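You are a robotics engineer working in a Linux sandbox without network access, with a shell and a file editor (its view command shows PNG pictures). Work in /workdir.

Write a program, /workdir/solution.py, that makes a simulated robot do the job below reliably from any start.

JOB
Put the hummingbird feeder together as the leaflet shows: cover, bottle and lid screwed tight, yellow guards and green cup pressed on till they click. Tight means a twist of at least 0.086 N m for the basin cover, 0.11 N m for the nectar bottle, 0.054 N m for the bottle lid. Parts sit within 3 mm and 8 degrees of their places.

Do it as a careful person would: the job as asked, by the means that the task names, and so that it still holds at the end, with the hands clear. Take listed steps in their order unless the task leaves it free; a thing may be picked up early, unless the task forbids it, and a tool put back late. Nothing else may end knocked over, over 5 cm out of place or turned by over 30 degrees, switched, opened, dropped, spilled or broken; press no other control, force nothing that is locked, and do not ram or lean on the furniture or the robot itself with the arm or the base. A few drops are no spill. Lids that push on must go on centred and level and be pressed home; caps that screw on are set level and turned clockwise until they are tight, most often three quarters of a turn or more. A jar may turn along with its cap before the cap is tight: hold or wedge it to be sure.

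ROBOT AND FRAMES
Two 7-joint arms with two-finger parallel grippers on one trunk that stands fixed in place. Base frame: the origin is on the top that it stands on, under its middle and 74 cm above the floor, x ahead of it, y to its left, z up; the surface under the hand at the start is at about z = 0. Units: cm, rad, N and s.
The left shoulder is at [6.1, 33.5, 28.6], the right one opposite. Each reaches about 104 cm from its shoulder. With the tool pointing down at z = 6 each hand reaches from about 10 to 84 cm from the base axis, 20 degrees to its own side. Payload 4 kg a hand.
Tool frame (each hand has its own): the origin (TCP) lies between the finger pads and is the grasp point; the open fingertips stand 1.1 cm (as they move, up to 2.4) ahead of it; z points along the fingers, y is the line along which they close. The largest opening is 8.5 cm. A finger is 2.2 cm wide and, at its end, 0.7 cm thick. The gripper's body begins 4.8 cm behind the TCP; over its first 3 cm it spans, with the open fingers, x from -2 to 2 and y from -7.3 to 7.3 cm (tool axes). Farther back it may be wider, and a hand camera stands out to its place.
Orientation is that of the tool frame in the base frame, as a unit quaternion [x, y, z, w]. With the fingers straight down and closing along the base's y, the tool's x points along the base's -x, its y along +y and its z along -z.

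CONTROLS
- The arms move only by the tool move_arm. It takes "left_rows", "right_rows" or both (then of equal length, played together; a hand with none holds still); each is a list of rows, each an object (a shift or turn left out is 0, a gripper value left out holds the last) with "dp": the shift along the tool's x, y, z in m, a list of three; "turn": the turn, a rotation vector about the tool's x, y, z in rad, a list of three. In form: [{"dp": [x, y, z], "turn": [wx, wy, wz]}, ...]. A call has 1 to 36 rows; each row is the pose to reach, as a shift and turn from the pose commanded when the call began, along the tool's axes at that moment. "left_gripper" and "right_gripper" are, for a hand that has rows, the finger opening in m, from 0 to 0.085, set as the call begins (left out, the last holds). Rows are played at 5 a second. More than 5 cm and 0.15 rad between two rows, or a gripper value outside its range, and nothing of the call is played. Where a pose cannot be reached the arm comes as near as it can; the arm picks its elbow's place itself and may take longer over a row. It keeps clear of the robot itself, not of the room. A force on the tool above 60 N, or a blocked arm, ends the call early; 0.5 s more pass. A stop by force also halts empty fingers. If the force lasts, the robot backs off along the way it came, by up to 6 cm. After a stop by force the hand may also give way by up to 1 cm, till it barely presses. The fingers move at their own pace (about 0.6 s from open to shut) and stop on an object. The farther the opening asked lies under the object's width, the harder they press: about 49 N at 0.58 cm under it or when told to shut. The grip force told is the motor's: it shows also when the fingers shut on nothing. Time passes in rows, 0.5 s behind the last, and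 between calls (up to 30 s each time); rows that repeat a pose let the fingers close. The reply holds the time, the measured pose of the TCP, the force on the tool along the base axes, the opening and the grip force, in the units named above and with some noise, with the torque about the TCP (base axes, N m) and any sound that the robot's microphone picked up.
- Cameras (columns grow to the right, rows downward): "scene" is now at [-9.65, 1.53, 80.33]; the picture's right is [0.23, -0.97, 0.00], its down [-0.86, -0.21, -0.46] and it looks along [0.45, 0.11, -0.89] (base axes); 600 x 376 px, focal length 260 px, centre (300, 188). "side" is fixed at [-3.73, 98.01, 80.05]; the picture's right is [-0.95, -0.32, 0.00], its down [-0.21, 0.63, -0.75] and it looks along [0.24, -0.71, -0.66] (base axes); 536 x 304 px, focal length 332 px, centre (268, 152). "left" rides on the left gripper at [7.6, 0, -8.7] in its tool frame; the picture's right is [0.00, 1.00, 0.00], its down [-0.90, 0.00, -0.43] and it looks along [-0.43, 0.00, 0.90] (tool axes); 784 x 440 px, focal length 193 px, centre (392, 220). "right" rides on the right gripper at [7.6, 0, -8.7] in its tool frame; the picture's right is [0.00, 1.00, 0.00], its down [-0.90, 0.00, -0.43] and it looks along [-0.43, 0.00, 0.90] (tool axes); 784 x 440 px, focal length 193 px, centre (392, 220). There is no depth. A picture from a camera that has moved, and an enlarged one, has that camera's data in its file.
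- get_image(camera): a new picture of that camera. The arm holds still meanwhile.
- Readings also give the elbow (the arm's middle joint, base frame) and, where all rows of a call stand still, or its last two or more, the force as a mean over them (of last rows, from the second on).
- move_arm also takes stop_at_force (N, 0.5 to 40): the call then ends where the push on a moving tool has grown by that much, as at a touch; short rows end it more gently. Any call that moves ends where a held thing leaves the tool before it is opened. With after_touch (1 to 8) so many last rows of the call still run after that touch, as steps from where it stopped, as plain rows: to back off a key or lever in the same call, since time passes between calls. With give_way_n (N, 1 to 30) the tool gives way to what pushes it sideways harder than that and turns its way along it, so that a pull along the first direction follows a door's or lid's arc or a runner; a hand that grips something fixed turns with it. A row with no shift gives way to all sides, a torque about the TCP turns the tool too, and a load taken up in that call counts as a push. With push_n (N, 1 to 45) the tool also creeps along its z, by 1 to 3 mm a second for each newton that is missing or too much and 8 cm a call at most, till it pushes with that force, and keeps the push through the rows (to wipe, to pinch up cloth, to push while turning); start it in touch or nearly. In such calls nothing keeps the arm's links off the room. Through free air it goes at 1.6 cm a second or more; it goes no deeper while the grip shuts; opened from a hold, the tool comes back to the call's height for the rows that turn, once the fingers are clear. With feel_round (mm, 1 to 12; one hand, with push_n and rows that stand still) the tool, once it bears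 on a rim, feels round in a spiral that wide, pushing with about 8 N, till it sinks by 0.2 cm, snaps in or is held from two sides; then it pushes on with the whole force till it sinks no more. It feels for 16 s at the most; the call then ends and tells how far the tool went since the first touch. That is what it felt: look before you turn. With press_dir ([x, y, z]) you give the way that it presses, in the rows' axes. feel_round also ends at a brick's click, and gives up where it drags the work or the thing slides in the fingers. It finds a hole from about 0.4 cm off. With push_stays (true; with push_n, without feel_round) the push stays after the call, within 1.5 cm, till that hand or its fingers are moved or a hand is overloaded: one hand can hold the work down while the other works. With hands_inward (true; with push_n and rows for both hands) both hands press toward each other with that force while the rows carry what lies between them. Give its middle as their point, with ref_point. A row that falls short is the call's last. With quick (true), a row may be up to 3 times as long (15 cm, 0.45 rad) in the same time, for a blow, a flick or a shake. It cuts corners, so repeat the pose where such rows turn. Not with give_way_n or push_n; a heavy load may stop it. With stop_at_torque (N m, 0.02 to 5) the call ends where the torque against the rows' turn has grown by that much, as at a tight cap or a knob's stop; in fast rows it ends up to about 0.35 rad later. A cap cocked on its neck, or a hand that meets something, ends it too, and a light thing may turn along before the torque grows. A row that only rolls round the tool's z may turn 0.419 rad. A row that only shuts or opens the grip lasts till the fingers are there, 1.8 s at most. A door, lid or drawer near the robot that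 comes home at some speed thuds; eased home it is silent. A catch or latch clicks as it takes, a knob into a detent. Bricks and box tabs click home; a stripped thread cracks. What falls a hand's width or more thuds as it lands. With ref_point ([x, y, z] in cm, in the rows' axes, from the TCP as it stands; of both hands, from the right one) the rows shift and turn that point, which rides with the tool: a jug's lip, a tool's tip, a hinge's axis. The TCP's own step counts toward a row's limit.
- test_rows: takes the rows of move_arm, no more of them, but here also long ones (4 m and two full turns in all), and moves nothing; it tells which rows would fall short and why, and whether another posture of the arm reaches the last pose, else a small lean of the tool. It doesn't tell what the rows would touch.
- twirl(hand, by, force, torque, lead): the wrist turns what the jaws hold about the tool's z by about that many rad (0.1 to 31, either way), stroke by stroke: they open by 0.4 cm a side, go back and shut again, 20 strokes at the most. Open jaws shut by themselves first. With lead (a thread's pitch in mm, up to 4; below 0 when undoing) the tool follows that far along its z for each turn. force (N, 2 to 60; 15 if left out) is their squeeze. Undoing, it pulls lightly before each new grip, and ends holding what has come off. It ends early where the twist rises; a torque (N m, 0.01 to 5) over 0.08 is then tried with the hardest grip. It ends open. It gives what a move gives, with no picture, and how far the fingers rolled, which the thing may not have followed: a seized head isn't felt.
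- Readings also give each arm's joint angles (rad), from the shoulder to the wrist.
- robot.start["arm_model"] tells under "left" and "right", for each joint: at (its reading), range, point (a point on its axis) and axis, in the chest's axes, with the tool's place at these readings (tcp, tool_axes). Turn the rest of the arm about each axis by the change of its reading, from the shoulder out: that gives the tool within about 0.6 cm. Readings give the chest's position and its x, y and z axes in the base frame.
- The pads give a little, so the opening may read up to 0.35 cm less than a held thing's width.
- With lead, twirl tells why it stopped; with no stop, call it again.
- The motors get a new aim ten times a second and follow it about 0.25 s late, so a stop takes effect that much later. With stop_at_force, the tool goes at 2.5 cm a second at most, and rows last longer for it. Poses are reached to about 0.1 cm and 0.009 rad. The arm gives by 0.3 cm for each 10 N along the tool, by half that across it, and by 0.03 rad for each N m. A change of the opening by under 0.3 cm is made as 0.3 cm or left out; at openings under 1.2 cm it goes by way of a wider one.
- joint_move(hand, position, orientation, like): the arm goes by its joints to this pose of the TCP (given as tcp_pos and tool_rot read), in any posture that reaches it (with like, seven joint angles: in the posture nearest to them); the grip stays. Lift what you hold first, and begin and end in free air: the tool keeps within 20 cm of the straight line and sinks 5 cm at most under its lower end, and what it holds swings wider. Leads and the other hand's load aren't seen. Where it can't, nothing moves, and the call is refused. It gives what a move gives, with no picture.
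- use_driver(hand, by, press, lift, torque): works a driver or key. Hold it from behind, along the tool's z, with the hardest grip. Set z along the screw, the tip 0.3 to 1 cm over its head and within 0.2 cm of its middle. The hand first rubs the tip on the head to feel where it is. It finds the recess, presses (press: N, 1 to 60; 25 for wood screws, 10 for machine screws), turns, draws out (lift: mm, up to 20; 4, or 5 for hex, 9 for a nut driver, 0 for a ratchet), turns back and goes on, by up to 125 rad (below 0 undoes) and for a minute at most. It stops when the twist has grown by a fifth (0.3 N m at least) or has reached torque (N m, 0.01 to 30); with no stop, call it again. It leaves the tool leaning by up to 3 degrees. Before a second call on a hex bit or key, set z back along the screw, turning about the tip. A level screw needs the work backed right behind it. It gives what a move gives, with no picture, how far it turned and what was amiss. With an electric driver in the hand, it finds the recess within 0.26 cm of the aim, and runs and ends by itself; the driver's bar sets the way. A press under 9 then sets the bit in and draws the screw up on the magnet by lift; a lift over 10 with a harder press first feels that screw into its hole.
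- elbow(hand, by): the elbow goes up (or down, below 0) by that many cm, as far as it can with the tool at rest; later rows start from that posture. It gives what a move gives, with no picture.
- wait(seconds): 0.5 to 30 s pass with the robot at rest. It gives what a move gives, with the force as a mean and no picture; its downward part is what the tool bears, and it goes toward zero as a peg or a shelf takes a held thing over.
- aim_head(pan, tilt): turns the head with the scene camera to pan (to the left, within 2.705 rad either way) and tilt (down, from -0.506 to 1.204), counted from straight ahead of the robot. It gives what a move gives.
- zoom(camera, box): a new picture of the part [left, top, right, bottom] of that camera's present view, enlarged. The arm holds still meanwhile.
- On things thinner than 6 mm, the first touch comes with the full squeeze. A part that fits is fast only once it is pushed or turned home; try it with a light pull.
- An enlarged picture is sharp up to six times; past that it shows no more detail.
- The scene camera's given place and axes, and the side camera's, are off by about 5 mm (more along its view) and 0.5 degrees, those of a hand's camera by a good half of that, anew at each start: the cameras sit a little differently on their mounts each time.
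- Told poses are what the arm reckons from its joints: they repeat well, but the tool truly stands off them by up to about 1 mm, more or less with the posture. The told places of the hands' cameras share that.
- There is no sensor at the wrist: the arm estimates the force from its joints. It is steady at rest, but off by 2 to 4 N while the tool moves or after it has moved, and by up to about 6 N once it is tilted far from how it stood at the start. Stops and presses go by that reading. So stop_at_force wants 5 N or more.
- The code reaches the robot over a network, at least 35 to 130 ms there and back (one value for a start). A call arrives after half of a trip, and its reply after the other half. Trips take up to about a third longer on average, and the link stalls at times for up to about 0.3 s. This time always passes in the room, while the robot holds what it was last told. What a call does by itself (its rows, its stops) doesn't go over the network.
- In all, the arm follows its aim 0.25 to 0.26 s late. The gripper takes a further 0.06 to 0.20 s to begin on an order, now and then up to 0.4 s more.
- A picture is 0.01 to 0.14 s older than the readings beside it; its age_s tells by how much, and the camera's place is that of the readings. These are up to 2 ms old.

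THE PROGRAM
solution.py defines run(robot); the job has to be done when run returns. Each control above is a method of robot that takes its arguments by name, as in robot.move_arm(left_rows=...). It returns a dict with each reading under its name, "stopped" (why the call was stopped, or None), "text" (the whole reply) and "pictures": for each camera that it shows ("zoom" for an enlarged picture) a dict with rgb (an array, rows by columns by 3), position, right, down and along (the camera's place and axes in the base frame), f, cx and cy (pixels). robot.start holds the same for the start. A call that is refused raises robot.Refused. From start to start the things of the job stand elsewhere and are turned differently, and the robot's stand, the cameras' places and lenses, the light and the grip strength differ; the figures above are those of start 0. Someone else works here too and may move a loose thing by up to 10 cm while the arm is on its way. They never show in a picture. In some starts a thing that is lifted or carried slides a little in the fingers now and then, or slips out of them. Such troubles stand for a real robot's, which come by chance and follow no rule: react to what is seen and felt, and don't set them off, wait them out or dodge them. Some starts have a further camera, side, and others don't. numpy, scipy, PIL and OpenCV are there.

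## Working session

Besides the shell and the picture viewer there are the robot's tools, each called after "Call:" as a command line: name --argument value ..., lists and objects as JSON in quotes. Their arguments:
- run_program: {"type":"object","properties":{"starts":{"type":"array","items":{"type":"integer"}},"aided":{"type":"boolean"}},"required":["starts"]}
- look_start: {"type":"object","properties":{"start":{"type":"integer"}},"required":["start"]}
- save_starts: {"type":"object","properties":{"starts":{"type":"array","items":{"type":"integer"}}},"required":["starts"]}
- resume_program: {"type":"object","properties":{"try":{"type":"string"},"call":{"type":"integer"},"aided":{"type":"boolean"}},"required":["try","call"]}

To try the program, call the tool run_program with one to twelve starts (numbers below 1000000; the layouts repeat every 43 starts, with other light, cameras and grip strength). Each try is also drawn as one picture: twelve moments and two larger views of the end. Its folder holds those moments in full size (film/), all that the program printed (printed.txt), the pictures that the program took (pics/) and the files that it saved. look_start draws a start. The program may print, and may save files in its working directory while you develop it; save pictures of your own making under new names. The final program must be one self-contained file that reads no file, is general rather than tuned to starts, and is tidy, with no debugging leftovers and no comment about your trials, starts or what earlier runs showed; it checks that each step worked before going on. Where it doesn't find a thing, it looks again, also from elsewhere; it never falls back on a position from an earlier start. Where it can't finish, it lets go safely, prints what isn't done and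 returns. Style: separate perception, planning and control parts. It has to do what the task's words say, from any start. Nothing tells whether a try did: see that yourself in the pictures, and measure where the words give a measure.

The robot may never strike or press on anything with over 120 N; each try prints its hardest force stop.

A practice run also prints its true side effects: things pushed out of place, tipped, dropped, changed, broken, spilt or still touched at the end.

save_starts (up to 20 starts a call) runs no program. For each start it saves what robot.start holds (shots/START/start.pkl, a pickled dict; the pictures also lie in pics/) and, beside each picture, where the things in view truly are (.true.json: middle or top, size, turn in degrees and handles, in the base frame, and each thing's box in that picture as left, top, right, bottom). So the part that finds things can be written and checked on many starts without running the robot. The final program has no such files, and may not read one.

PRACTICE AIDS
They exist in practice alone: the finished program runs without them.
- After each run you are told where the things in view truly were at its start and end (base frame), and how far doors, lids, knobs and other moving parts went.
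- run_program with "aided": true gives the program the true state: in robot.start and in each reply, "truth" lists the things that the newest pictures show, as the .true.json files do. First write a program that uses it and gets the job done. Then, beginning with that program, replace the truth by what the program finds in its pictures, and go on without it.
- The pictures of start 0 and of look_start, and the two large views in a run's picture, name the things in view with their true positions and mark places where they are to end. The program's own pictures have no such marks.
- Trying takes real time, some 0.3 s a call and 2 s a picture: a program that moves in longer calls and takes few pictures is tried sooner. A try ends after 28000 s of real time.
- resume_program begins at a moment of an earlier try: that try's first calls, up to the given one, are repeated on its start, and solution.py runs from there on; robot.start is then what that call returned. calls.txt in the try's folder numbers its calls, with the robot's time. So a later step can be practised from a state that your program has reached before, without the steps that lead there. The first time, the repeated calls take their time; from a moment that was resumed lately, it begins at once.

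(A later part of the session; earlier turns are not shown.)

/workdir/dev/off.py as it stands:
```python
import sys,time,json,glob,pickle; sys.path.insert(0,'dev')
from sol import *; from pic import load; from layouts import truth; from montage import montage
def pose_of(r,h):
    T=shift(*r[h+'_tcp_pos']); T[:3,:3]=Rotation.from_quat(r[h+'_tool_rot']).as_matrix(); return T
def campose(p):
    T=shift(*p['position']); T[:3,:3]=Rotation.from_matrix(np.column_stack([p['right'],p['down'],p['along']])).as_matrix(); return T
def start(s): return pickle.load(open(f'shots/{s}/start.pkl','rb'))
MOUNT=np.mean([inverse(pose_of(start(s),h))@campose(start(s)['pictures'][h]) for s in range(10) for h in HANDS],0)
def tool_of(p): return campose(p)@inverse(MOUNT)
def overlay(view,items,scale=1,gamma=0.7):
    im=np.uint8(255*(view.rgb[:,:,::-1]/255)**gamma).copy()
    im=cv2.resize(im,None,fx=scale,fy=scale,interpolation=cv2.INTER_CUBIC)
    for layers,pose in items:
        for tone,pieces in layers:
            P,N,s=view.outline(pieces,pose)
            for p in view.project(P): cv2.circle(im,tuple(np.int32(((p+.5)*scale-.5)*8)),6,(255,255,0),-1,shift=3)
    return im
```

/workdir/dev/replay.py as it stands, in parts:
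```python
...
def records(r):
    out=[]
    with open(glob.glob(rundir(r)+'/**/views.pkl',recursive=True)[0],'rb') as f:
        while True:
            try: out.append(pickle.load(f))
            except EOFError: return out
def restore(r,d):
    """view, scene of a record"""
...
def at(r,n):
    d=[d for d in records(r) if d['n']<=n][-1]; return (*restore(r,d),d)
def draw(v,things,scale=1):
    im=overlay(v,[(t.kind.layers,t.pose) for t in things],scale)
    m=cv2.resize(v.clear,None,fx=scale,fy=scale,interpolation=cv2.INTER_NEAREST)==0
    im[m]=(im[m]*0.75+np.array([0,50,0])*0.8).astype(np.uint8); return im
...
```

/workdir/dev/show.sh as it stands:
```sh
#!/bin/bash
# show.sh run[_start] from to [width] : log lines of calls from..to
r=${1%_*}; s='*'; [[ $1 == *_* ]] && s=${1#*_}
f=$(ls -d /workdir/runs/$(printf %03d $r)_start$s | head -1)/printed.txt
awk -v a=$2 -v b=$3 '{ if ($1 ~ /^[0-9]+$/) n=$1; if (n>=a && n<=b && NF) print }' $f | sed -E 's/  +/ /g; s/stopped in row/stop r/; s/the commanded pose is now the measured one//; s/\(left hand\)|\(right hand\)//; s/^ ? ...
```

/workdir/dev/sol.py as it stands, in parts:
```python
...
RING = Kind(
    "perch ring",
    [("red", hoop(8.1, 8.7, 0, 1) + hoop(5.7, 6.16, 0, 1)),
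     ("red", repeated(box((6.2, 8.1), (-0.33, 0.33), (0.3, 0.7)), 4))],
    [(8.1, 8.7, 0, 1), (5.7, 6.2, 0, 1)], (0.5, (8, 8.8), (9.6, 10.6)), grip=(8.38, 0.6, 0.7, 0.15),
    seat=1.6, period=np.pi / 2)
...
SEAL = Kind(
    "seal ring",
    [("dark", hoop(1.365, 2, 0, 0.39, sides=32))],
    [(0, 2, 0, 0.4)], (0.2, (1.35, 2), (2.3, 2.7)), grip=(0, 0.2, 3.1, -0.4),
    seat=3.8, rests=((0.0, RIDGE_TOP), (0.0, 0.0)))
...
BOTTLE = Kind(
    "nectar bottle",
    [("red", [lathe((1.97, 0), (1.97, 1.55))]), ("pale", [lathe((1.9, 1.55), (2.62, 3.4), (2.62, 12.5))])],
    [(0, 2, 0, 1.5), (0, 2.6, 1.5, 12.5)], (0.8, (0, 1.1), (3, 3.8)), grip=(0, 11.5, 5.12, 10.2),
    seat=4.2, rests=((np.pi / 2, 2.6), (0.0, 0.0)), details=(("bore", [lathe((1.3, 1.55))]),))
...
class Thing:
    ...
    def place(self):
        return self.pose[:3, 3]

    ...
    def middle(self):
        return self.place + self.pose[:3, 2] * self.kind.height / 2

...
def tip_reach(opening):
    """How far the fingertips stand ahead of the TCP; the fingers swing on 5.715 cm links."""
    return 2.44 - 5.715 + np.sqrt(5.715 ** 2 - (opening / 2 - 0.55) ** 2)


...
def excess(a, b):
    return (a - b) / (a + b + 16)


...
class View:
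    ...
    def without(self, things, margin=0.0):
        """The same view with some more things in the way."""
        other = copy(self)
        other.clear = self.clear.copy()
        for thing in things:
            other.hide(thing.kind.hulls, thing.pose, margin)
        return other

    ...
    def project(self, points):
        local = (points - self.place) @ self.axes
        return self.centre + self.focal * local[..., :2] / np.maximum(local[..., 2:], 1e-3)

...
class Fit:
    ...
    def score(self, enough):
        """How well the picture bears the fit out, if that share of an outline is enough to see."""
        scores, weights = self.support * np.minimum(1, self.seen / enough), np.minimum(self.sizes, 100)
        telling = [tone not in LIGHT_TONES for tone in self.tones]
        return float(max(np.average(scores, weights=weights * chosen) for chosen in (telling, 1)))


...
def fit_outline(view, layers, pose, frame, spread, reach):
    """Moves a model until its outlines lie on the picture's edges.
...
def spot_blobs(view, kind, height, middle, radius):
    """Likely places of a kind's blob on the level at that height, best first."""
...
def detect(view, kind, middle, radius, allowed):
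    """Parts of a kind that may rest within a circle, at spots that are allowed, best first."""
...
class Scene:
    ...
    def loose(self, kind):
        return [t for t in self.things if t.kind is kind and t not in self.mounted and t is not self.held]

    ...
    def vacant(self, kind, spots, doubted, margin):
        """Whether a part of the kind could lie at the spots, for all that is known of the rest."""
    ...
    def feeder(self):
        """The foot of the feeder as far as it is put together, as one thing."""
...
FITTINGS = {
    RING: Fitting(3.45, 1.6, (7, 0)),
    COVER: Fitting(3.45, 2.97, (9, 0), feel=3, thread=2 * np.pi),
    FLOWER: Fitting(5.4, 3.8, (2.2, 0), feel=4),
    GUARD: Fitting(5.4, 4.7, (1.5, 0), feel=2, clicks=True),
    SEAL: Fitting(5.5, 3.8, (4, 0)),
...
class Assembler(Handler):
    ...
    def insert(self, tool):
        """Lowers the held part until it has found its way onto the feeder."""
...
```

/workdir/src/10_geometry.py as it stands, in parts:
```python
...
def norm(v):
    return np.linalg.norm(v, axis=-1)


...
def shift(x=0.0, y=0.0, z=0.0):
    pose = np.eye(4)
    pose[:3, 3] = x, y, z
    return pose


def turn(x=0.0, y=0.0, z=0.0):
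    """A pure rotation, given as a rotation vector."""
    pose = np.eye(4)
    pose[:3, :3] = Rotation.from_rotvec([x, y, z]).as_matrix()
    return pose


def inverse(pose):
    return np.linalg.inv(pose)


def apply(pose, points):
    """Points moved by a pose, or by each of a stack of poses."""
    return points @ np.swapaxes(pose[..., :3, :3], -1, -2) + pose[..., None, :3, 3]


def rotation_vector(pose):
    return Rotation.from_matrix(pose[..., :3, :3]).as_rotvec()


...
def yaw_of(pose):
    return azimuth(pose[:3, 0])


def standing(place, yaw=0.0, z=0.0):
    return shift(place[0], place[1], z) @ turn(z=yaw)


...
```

```bash
cd /workdir && cat > dev/t_held.py <<'E'
import sys; sys.path.insert(0,'dev')
from replay import *
np.set_printoptions(precision=2,suppress=True,linewidth=200)
def fh(view,kind,tool,grasp,opening,sp,reach=0.5):
    layers, pose = kind.layers + list(kind.details), tool @ inverse(grasp)
    if kind is SEAL:
        squeeze = inverse(pose) @ tool @ np.diag([1, opening / (2 * kind.radius), 1, 1]) @ inverse(tool) @ pose
        layers = [(tone, [apply(squeeze, piece) for piece in pieces]) for tone, pieces in layers]
    size = max(kind.radius, kind.height / 2)
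    fit = fit_outline(view, layers, pose, tool @ shift(z=tip_reach(opening) - 0.6), (*sp, 0.003*size*K, 0.008*size*K, 0.02*bool(kind.period)), reach)
    return (inverse(tool)@fit.pose)[:3,3]-inverse(grasp)[:3,3], np.degrees(rotation_vector(inverse(tool)@fit.pose@grasp))[:2], fit.score(0.25)
K=1
for r in sys.argv[1:]:
    for d in records(r):
        if d['held'] is None: continue
        v,sc=restore(r,d); t=sc.held; tool,_,op=d['arms'][d['hand']]
        if t.place[2]<FITTINGS.get(t.kind,FITTINGS[RING]).rim+0.5 and sc.mounted and norm((t.place-sc.site)[:2])<1: continue
        red = [m for m in sc.mounted if m.kind.layers[0][0] == t.kind.layers[0][0] == "red"]
        v=v.without(red,0.004)
        a=fh(v,t.kind,tool,d['grasp'],op,(0.3,0.04,0.06)); b=fh(v,t.kind,tool,d['grasp'],op,(0.3,0.04,1.0),0.8)
        print(r,d['n'],t.kind.name.split()[-1],'|',a[0],a[1].round(1),'%.2f'%a[2],'|',b[0],b[1].round(1),'%.2f'%b[2])
E
python3 dev/t_held.py 49_0 50_3 50_8 50_22 50_34 | sort -k3,3 -s
```

```text
50_8 32 basin | [-0.09 -0.05  0.08] [ 0.6 -0.8] 0.95 | [-0.08  0.01  0.18] [-0.5 -0.4] 0.96
50_22 33 basin | [-0.03  0.02  0.05] [-0.4 -0.2] 0.98 | [-0.03 -0.    0.09] [-0.1 -0.1] 1.00
49_0 361 bottle | [-0.    0.02  0.03] [-0.8  0.2] 0.85 | [0.01 0.02 0.02] [-0.8  0.3] 0.85
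49_0 385 bottle | [ 0.06 -0.07  0.01] [0.2 0.3] 0.96 | [ 0.05 -0.07  0.03] [0.2 0.4] 0.96
50_3 59 cover | [0.15 0.01 0.  ] [0.5 0.8] 0.93 | [ 0.16  0.01 -0.03] [0.5 0.6] 0.93
50_3 74 cover | [ 0.43 -0.04  0.05] [0.7 1.5] 0.56 | [-0.05  0.02  0.6 ] [ 0.1 -0.2] 0.99
50_3 86 cover | [-0.32  0.07  0.07] [-0.7 -2.1] 0.94 | [-0.33  0.07  0.11] [-0.8 -1.9] 0.94
50_3 87 cover | [-0.31  0.06  0.08] [-0.5 -1.7] 0.86 | [-0.31  0.06  0.15] [-0.5 -0.8] 0.87
50_3 90 cover | [-0.29  0.06  0.09] [-0.7 -2. ] 0.77 | [-0.3   0.06  0.13] [-0.8 -1.8] 0.76
50_3 97 cover | [-0.02 -0.01  0.02] [0.  0.2] 0.92 | [-0.03 -0.01  0.02] [0.  0.2] 0.91
50_3 98 cover | [-0.01 -0.02  0.03] [0.1 0.6] 0.84 | [-0.02 -0.02  0.05] [0.1 0.8] 0.84
50_3 101 cover | [-0.01 -0.03  0.03] [ 0.3 -0.1] 0.77 | [-0.01 -0.03  0.04] [0.3 0.1] 0.78
50_3 108 cover | [-0.03  0.05 -0.01] [-0.4  0.3] 0.91 | [-0.03  0.05 -0.01] [-0.4  0.3] 0.91
50_3 109 cover | [-0.03  0.04  0.01] [-0.3  0.6] 0.83 | [-0.03  0.04  0.01] [-0.3  0.7] 0.83
50_3 112 cover | [ 0.01 -0.01  0.01] [0.1 0.1] 0.78 | [ 0.01 -0.01  0.01] [0.1 0.1] 0.78
50_3 118 cover | [-0.02  0.02 -0.  ] [-0.2 -0. ] 0.79 | [-0.02  0.02 -0.01] [-0.2 -0.1] 0.79
50_3 124 cover | [0.02 0.01 0.  ] [0.1 0. ] 0.77 | [0.02 0.01 0.01] [0.1 0. ] 0.76
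50_3 130 cover | [ 0.   -0.03 -0.  ] [0.3 0. ] 0.78 | [ 0.   -0.03 -0.  ] [0.3 0. ] 0.78
50_3 136 cover | [-0.01  0.01 -0.  ] [-0.  -0.2] 0.77 | [-0.01  0.01 -0.  ] [-0.  -0.2] 0.77
50_3 142 cover | [-0.01  0.01  0.  ] [-0.1 -0.1] 0.79 | [-0.01  0.01  0.  ] [-0.1 -0.1] 0.79
50_8 66 cover | [ 0.06  0.01 -0.07] [-0.2 -0. ] 0.99 | [ 0.08  0.01 -0.09] [-0.2 -0.1] 1.00
50_22 68 cover | [-0.    0.04 -0.03] [-0.1  0.3] 1.00 | [ 0.03  0.03 -0.11] [-0.  -0.2] 1.00
50_22 85 cover | [ 0.05  0.04 -0.14] [-0.4  0. ] 1.00 | [ 0.09  0.04 -0.19] [-0.4  0. ] 1.00
50_34 54 cover | [ 0.02  0.01 -0.06] [-0.3  1. ] 1.00 | [ 0.03  0.01 -0.09] [-0.3  0.7] 1.00
50_8 100 flower | [-0.03  0.01 -0.  ] [-0.   0.1] 0.83 | [-0.01  0.   -0.03] [-0.   0.1] 0.83
50_8 115 flower | [-0.    0.   -0.01] [ 0. -0.] 0.79 | [ 0.18  0.   -0.26] [ 0.  -0.1] 0.79
50_8 134 flower | [-0.12  0.02 -0.01] [-0. -0.] 0.73 | [ 0.07  0.02 -0.26] [ 0. -0.] 0.80
50_8 153 flower | [-0.1  -0.02 -0.  ] [-0.   0.1] 0.64 | [-0.09 -0.02 -0.02] [-0.   0.1] 0.64
50_8 169 flower | [-0.03 -0.02  0.  ] [-0.   0.1] 0.82 | [-0.09 -0.02  0.07] [-0.   0.1] 0.86
50_8 186 flower | [-0.12  0.04 -0.01] [-0.  0.] 0.76 | [ 0.05  0.04 -0.23] [0.  0.1] 0.76
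50_8 189 flower | [ 0.02 -0.02 -0.  ] [-0. -0.] 0.81 | [ 0.13 -0.02 -0.15] [-0. -0.] 0.83
50_8 200 flower | [-0.14  0.01 -0.01] [-0.  0.] 0.71 | [-0.03  0.01 -0.15] [0. 0.] 0.70
50_8 210 flower | [ 0.04 -0.01  0.01] [0.  0.1] 0.69 | [-0.1  -0.01  0.19] [0.  0.1] 0.67
50_8 224 flower | [-0.06  0.04 -0.01] [-0. -0.] 0.82 | [ 0.11  0.04 -0.24] [ 0. -0.] 0.80
50_8 233 flower | [-0.09  0.   -0.01] [-0. -0.] 0.78 | [ 0.05  0.   -0.2 ] [-0.  0.] 0.71
50_8 244 flower | [ 0.08 -0.03  0.01] [0.  0.1] 0.69 | [-0.06 -0.03  0.18] [0.  0.1] 0.68
50_8 259 flower | [-0.18  0.02 -0.01] [-0. -0.] 0.82 | [ 0.11  0.02 -0.42] [ 0.  -0.1] 0.83
50_8 269 flower | [-0.03  0.01 -0.01] [-0. -0.] 0.79 | [ 0.15  0.01 -0.25] [ 0. -0.] 0.83
50_8 279 flower | [ 0.01 -0.02  0.  ] [ 0.  -0.1] 0.62 | [ 0.01 -0.02  0.01] [ 0.  -0.1] 0.64
50_22 136 flower | [-0.14  0.02 -0.  ] [ 0. -0.] 0.59 | [ 0.    0.02 -0.18] [ 0. -0.] 0.58
50_22 158 flower | [-0.08  0.02  0.  ] [0.  0.1] 0.85 | [-0.04  0.02 -0.06] [0.  0.1] 0.85
50_22 175 flower | [-0.1   0.02 -0.  ] [0. 0.] 0.85 | [ 0.1   0.02 -0.27] [ 0.  -0.1] 0.82
50_22 212 flower | [-0.  0. -0.] [ 0. -0.] 0.00 | [-0.  0. -0.] [ 0. -0.] 0.00
50_22 227 flower | [-0.07  0.01 -0.  ] [-0. -0.] 0.64 | [ 0.07  0.01 -0.19] [-0.  -0.1] 0.69
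50_34 96 flower | [-0.13 -0.   -0.01] [ 0. -0.] 0.53 | [-0.03 -0.   -0.14] [ 0. -0.] 0.53
50_34 111 flower | [-0.08 -0.01 -0.01] [ 0. -0.] 0.57 | [ 0.08 -0.01 -0.22] [-0. -0.] 0.59
50_34 126 flower | [-0.05 -0.    0.  ] [-0.  0.] 0.86 | [ 0.03 -0.   -0.09] [-0. -0.] 0.87
50_22 246 guard | [0.11 0.01 0.01] [-0. -0.] 1.00 | [0.03 0.01 0.11] [-0.  0.] 1.00
50_22 265 guard | [ 0.09 -0.    0.  ] [ 0. -0.] 0.96 | [ 0.02 -0.    0.1 ] [ 0. -0.] 0.96
50_22 285 guard | [ 0.07 -0.   -0.01] [0. 0.] 1.00 | [ 0.28  0.   -0.32] [-0.  0.] 1.00
50_22 310 guard | [-0.04  0.01 -0.01] [-0.  0.] 1.00 | [ 0.14  0.02 -0.26] [-0.  0.] 1.00
49_0 437 lid | [-0.07 -0.02  0.01] [0.1 0.1] 0.97 | [-0.08 -0.02  0.02] [0.1 0. ] 0.97
49_0 441 lid | [ 0.02 -0.01 -0.  ] [ 0.  -0.1] 1.00 | [ 0.02 -0.01 -0.  ] [ 0.  -0.1] 1.00
49_0 442 lid | [ 0.03 -0.01  0.01] [ 0. -0.] 1.00 | [ 0.02 -0.01  0.03] [ 0. -0.] 1.00
49_0 468 moat | [-0.1   0.    0.01] [ 0.  -0.4] 0.76 | [-0.16 -0.01  0.11] [-0.   0.1] 0.77
49_0 485 moat | [-0.06  0.01  0.  ] [-0.  -0.3] 0.49 | [-0.36  0.01  0.71] [-0.  -0.6] 0.71
49_0 486 moat | [-0.06  0.   -0.  ] [-0. -0.] 0.83 | [-0.04  0.   -0.04] [-0.  0.] 0.83
49_0 489 moat | [-0.01  0.01 -0.  ] [-0.  -0.1] 1.00 | [-0.    0.01 -0.01] [-0.  -0.1] 1.00
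49_0 490 moat | [0.   0.01 0.  ] [-0.  -0.1] 0.97 | [-0.01  0.01  0.02] [-0.  -0.1] 0.97
49_0 493 moat | [-0.13  0.01  0.01] [-0.  -0.2] 0.83 | [-0.2   0.01  0.12] [-0.1 -0.2] 0.83
49_0 508 moat | [ 0.03 -0.02  0.02] [ 0.1 -0.4] 0.79 | [-0.   -0.02  0.07] [ 0.1 -0.6] 0.82
49_0 509 moat | [ 0.04 -0.01  0.  ] [ 0. -0.] 0.93 | [-0.   -0.01  0.09] [ 0. -0.] 0.97
49_0 512 moat | [ 0.06 -0.01  0.01] [0.1 0. ] 0.50 | [-0.03 -0.01  0.11] [0.1 0.1] 0.58
49_0 513 moat | [-0.01 -0.    0.  ] [-0.   0.1] 0.42 | [-0.21  0.   -1.12] [ 0.  -0.1] 0.25
49_0 516 moat | [ 0.03 -0.    0.01] [-0. -0.] 0.69 | [-0.34  0.    0.88] [-0.  -0.5] 0.83
49_0 532 moat | [ 0.04 -0.01  0.  ] [ 0.1 -0.4] 0.84 | [ 0.04 -0.01  0.01] [ 0.1 -0.4] 0.85
49_0 533 moat | [ 0.05 -0.    0.  ] [ 0.  -0.1] 0.94 | [ 0.01 -0.    0.09] [ 0.  -0.1] 0.91
49_0 536 moat | [0.04 0.   0.  ] [-0.  -0.1] 0.30 | [-0.16  0.01  0.48] [-0.1 -0. ] 0.51
49_0 537 moat | [0.05 0.01 0.  ] [-0.   0.1] 0.55 | [0.   0.   0.09] [-0.  0.] 0.53
49_0 540 moat | [-0.11  0.03  0.  ] [-0.   0.1] 0.71 | [-0.03  0.05 -0.12] [-0.1 -0.2] 0.79
50_3 37 ring | [-0.14 -0.01 -0.04] [0.3 0.2] 0.75 | [-0.14 -0.01 -0.04] [0.2 0.1] 0.75
50_8 49 ring | [ 0.02  0.01 -0.04] [-0.3 -0.3] 0.74 | [ 0.02  0.01 -0.04] [-0.2 -0.3] 0.76
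50_22 50 ring | [ 0.08  0.02 -0.04] [-0.3  0.5] 0.81 | [ 0.08  0.   -0.1 ] [0.2 0.4] 0.78
50_22 334 ring | [-0.09  0.04 -0.02] [-0.  -0.3] 1.00 | [-0.02  0.04 -0.13] [ 0. -0.] 1.00
50_34 36 ring | [ 0.15 -0.   -0.  ] [0.  0.3] 0.81 | [ 0.15 -0.    0.  ] [0.  0.3] 0.80
```

```bash
cd /workdir && dev/show.sh 50_3 70 98 190; python3 dev/replay.py 49_0 4 0.6 485 493 508 512 513 516 536 540
```

```text
70 . r 6r {gripper: 0.017} [39.96,-23.98,3.88] F [-1.0,0.8,-0.8] Tz 0.17 w 2.56 g 36.4 
71 . r 5r [39.96,-24.02,9.88] F [0.1,-0.8,-2.3] Tz 0.11 w 2.56 g 36.1 
71 > line_up
72 . r J [51.79,-7.65,11.83] F [0.6,0.8,-1.7] Tz 0.29 w 2.56 g 36.2 
73 . r J [51.79,-7.63,8.76] F [-0.8,1.0,-0.5] Tz 0.38 w 2.56 g 36.2 
73 > sight_feeder
74 < track_feeder True basin [51.88 1.48] z0.00 y0 t0.0 s1.00 TRUE [51.8,1.4] y178.0 t0 z[0.0,3.4] best 0.73 
74 < fit_held cover [51.78 -7.19] z4.84 y-165 t1.9 s0.56 TRUE [51.7,-7.6] y11.0 t0 z[4.1,7.1] in tool [ 0.49 -0.03 3.92] was [0.05 0.01 3.88] rot [ 0.69 1.53 -0.1 ] 
74 < line_up P([51.9 0.99 3.92] y90) 
74 > insert P([51.9 0.99 3.92] y90)
75 . r 4r [51.89,1.0,8.97] F [-1.1,-1.1,-2.0] Tz 0.02 w 2.56 g 36.4 
76 . r 2r [51.92,1.01,7.96] F [-1.0,0.3,3.7] Tz 0.23 w 2.56 g 36.2 
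77 . r 5r [51.97,1.03,7.88] F [0.9,0.5,4.6] Tz 0.09 w 2.56 g 36.3 
78 . r 5r [51.86,1.01,7.68] F [-1.1,-0.2,3.1] Tz 0.14 w 2.56 g 36.3 
79 . r 4r {saf: 6} [51.86,0.99,7.67] F [-0.4,-1.1,0.4] Tz 0.08 w 2.56 g 35.9 stop r 3 : the force on the tool changed by as much as was asked; the commanded pose now lies on the rows line,as
80 . r 4r {saf: 6} [51.86,1.0,7.68] F [0.6,-0.7,-0.8] Tz 0.18 w 2.56 g 35.5 stop r 4 : the force on the tool changed by as much as was asked; the commanded pose now lies on the rows line,as 
81 . r 4r {push_n: 9,feel_round: 3} [51.64,1.41,7.16] F [-1.7,4.2,3.9] Tz 0.09 w 2.56 g 36.1 the right tool went since the first touch: [-0.23,0.4,-0.5]
82 . r 3r {push_n: 3} [51.65,1.28,7.2] F [-1.0,2.2,1.4] Tz 0.02 w 2.56 g 36.4 
83 . r 3r [51.97,0.81,8.67] F [-1.0,-0.2,-3.9] Tz 0.11 w 2.56 g 35.6 
83 !! TROUBLE insert the basin cover doesnt find its way onto the feeder
83 > mount basin cover
83 > line_up
84 . r J [52.0,0.81,11.7] F [-1.0,0.1,-3.4] Tz 0.11 w 2.56 g 35.6 
85 . r J [51.9,-8.02,8.95] F [-1.1,0.6,-3.9] Tz 0.16 w 2.56 g 36.0 
85 > sight_feeder
86 < track_feeder False basin [51.88 1.48] z0.00 y0 t0.0 s1.00 TRUE [51.9,-7.9] y-173.0 t0 z[1.7,5.2] best 0.08 
87 < track_feeder False basin [51.88 1.48] z0.00 y0 t0.0 s1.00 TRUE [51.9,-7.9] y-173.0 t0 z[1.7,5.2] best 0.18 
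87 !! TROUBLE sight_feeder the feeder is not where it was
87 > put_away
87 > set_down P([ 40. -24. 0.] y0)
88 . r J [51.96,-7.95,12.0] F [-0.5,0.1,-2.9] Tz -0.19 w 2.56 g 35.9 
89 . r J [40.07,-23.78,8.94] F [0.2,1.2,-3.7] Tz 0.2 w 2.56 g 36.6 
90 < fit_held cover [ 39.99 -23.89] z4.92 y-3 t1.9 s0.77 TRUE [40.0,-23.9] y176.0 t2 z[4.5,7.9] in tool [0.2 0.03 4.01] was [ 0.49 -0.03 3.92] rot [-0.66 -1.95 2.89] 
90 < update [] missing [] 
91 . r 1r [40.13,-23.76,7.98] F [0.4,0.5,-2.9] Tz 0.16 w 2.56 g 36.3 
92 . r 11r {saf: 8.0} [40.07,-23.73,7.14] F [-0.2,0.2,-3.6] Tz 0.13 w 2.56 g 35.9 stop r 5 : the force on the tool changed by as much as was asked; the commanded pose now lies on the rows li
93 . r 9r {saf: 8.0} [40.07,-23.73,7.13] F [-0.3,1.5,-2.8] Tz 0.09 w 2.56 g 36.3 stop r 3 : the force on the tool changed by as much as was asked; the commanded pose now lies on the rows lin
94 . r 1r [40.05,-23.87,9.01] F [0.3,0.2,-2.5] Tz 0.16 w 2.56 g 36.1 
94 !! TROUBLE set_down something is in the way of the basin cover
94 > mount basin cover
94 > line_up
95 . r J [51.87,-7.68,11.94] F [-0.1,-1.4,-2.6] Tz -0.11 w 2.56 g 36.2 
96 . r J [51.82,-7.68,8.97] F [0.5,-0.3,-2.4] Tz 0.42 w 2.56 g 35.7 
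96 > sight_feeder
97 < track_feeder False basin [51.88 1.48] z0.00 y0 t0.0 s1.00 TRUE [51.8,-7.6] y-174.0 t0 z[1.8,5.2] best 0.16 
98 < track_feeder False basin [51.88 1.48] z0.00 y0 t0.0 s1.00 TRUE [51.8,-7.6] y-174.0 t0 z[1.8,5.2] best 0.20 
98 !! TROUBLE sight_feeder the feeder is not where it was
98 > put_away
98 > set_down P([ 40. -24. 0.] y0)
```

View /workdir/view/m.png

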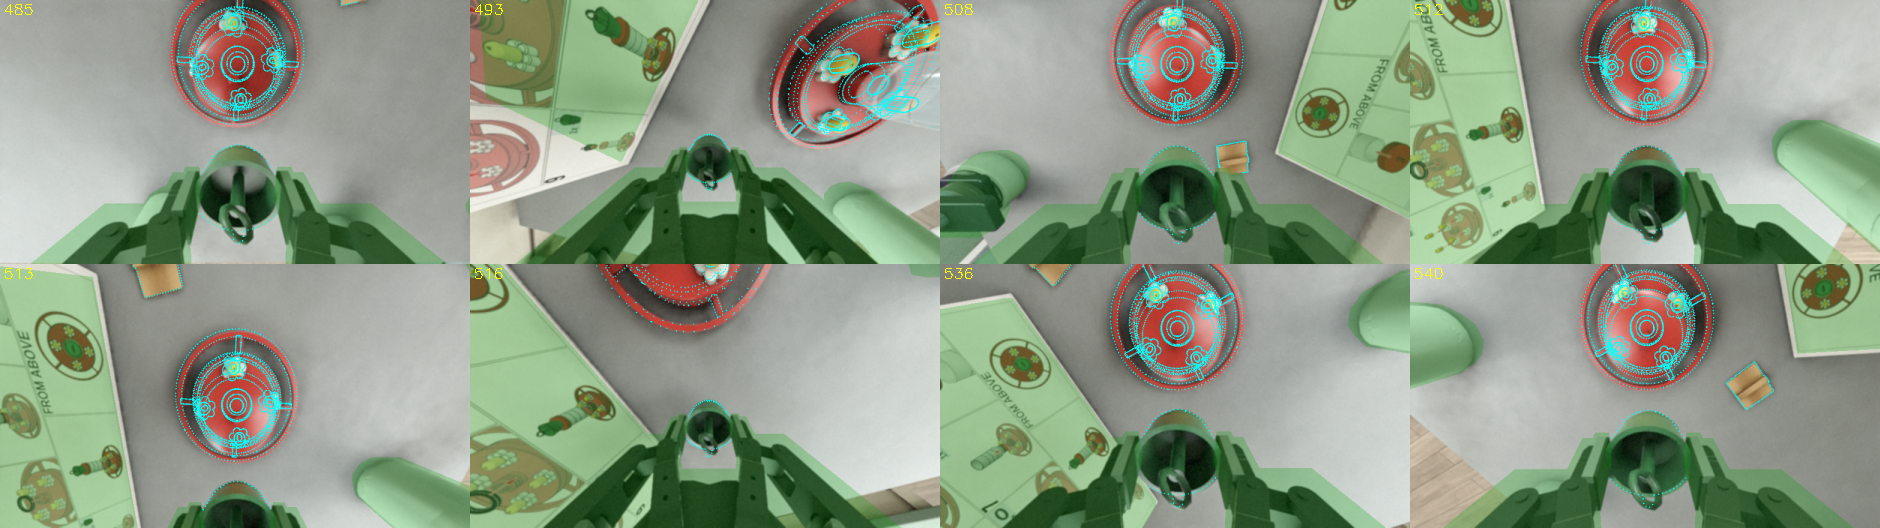

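```bash
cd /workdir && cat > /tmp/t.py <<'E'
import sys; sys.path.insert(0,'dev')
from replay import *
ims=[]
for r,n in (('49_0',485),('49_0',536),('49_0',509)):
    v,sc,d=at(r,n); c=v.project(sc.held.middle).astype(int); sl=np.s_[max(c[1]-130,0):c[1]+110,c[0]-130:c[0]+130]
    R,G,B=cv2.split(v.rgb)
    row=[draw(v,[sc.held])[sl]]+[cv2.cvtColor(np.uint8(np.clip(128+t*k,0,255)),8)[sl] for t,k in ((excess(G,np.maximum(R,B)),500),(excess(G,B),500))]
    ims.append(cv2.resize(np.hstack(row),(780,240)))
for r,n in (('50_22',347),('50_8',186),('50_22',344)):
    v,sc,d=at(r,n); ims.append(cv2.resize(draw(v,[sc.feeder()] if n!=347 else sc.loose(BOTTLE)),(780,440)))
cv2.imwrite('view/m.png',np.hstack([np.vstack([*ims[:3],np.zeros((160,780,3),np.uint8)]),np.vstack(ims[3:5])]))
v,sc,d=at('50_22',347); b=sc.loose(BOTTLE)[0]
v=v.without(sc.mounted,0.015)
print(spot_blobs(v,BOTTLE,2.6,b.middle,20)[:5].round(1))
for t in detect(v,BOTTLE,b.middle,22,lambda s:sc.vacant(BOTTLE,s,[b],0)): print(t.middle.round(1),np.degrees(yaw_of(t.pose)).round(),round(t.score,2))
T=standing((26.9,-29),np.radians(-60),2.6)@turn(y=np.pi/2)@shift(z=-6.25)
f=fit_outline(v,BOTTLE.layers,T,T,(5,5,0,0,0,0.3),0.5); print(f.seen,f.support,f.sizes)
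E
python3 /tmp/t.py
```

```text
[[ 22.7 -22.9   2.6]
 [ 29.6  -9.7   2.6]]
[ 27.7 -21.3   2.6] 17.0 0.16
[ 26.4 -13.8   2.6] -133.0 0.12
[ 21.6 -20.5   6.2] 0.0 0.1
[0.94117647 1.        ] [0.9375     0.77966102] [ 68 118]
```

View /workdir/view/m.png

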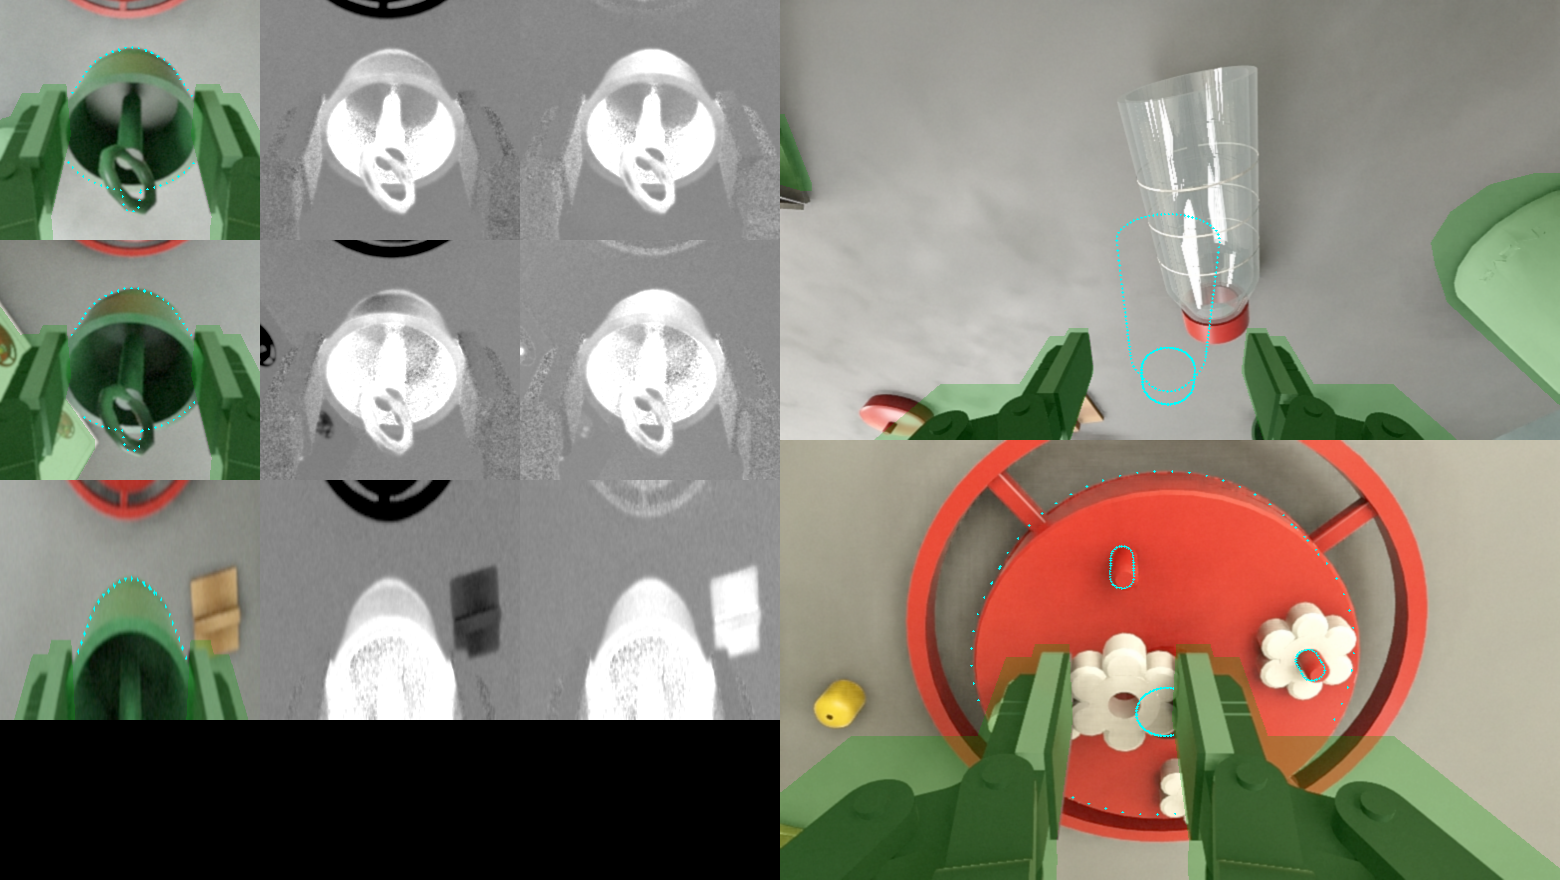

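```bash
cd /workdir && dev/show.sh 49_0 484 540 200 | grep fit_held | cut -c1-170; cat dev/t_plan.py | head -40
```

```text
493 < fit_held moat [43.87 34.11] z4.93 y-0 t0.2 s0.83 TRUE [44.0,34.0] y167.0 t2 z[4.9,11.6] in tool [-0.13 0.01 4.21] was [-0. 0. 4.2] rot [-0.03 -0.18 0. ] 
516 < fit_held moat [39.97 36.03] z4.99 y-60 t0.1 s0.69 TRUE [40.0,36.0] y107.0 t0 z[5.0,11.6] in tool [ 0.03 -0. 4.25] was [ 0. -0. 4.24] rot [-0.02 -0.03 0. ] 
537 < fit_held moat [36.28 24.6 ] z19.69 y-60 t0.4 s0.55 TRUE [36.3,24.6] y106.0 t3 z[19.6,26.6] in tool [ 0.02 -0. 4.29] was [-0.03 -0.01 4.29] rot [-0.01 0.06 0. ] 
540 < fit_held moat [30.23 14.18] z19.67 y120 t0.2 s0.71 TRUE [30.3,14.2] y-74.0 t3 z[19.6,26.6] in tool [-0.08 0.03 4.29] was [ 0.02 -0. 4.29] rot [-0.04 0.11 0. ] 
import sys; sys.path.insert(0,'dev')
from off import *
from types import SimpleNamespace as NS
NAMES={k.name:k for k in KINDS}
def true_thing(t,rng=None):
    k=NAMES[t['name']]; c=np.array(t['centre']); yaw=np.radians(t['yaw'])
    if t['tilt']>45 and k in(BOTTLE,MOAT):
        a=yaw+np.pi if k is MOAT else rng.uniform(0,6.28); tilt,h=k.rests[0]
        return Thing(k,standing(c,a,h)@shift(x=-k.height/2*np.sin(tilt))@turn(y=tilt))
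    return Thing(k,standing(c,yaw+(np.pi/4 if k is RING else 0),t['foot_top_z'][0]))
def world(s,seed=0):
    st=start(s); rng=np.random.default_rng(seed+s)
    arms={h:NS(kinematics=Kinematics(st['arm_model'][h],shift(*st['chest position'])),joints=None) for h in HANDS}
    sc=Scene([arms[h].kinematics.shoulder for h in HANDS]); pl=Planner(sc,arms)
    for h in HANDS: arms[h].joints=pl.park_posture(h)
    T=truth(s); sc.things=[true_thing(t,rng) for t in T if t['name'] in NAMES]
    B=sc.loose(BOTTLE)[0]
    while min(B.distance(apply(t.pose,t.kind.surface)).min() for t in sc.things if t is not B)<1.5: B.pose=true_thing([t for t in T if t['name']==BOTTLE.name][0],rng).pose
    L=[t for t in T if t['name']=='leaflet']
    sc.leaflet=standing(L[0]['centre'],np.radians(L[0]['yaw']+90))@shift(x=-9.65) if L else np.load('shots/%d/leaflet.npy'%s)
    sc.outline_area(); return sc,pl,arms
if __name__=='__main__':
  for s in map(int,sys.argv[1:]) if sys.argv[1:] else range(43):
    sc,pl,arms=world(s); basin=sc.loose(BASIN)[0]; t0=time.time()
    sites=pl.sites(basin)
    if not len(sites): print(s,'NO SITE'); continue
    m=pl.clear_basin(basin); was=basin.place.copy()
    if m: basin.pose=m.goal
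    site=basin.place*(1,1,0); sc.mounted=[basin]
    out='%d site %s %s %s room %.1f|'%(s,site[:2].round(),'moved' if m else 'STUCK' if norm(sites[0]-was)>1 else '',''.join(h[0] for h in pl.site_hands),pl.floor_room(site[None],[basin]+sc.loose(RING))[0][0])
    for k in (RING,COVER,FLOWER,GUARD,SEAL,BOTTLE,LID,MOAT):
        for t in sc.loose(k):
            txt=''
            for i in range(4):
                m=pl.next_move(t)
                if m is None: txt+='FAIL%s'%t.middle[:2].round(); break
                if m.goal is None:
                    if m.cost>3.5: txt+='c%.0f'%m.cost
                    break
                txt+='%s%d>%d(%.0f)'%(m.hand[0],np.degrees(lean_of(t.pose@m.grasp))+.5,np.degrees(lean_of(m.goal@m.grasp))+.5,m.cost); t.pose=m.goal
```

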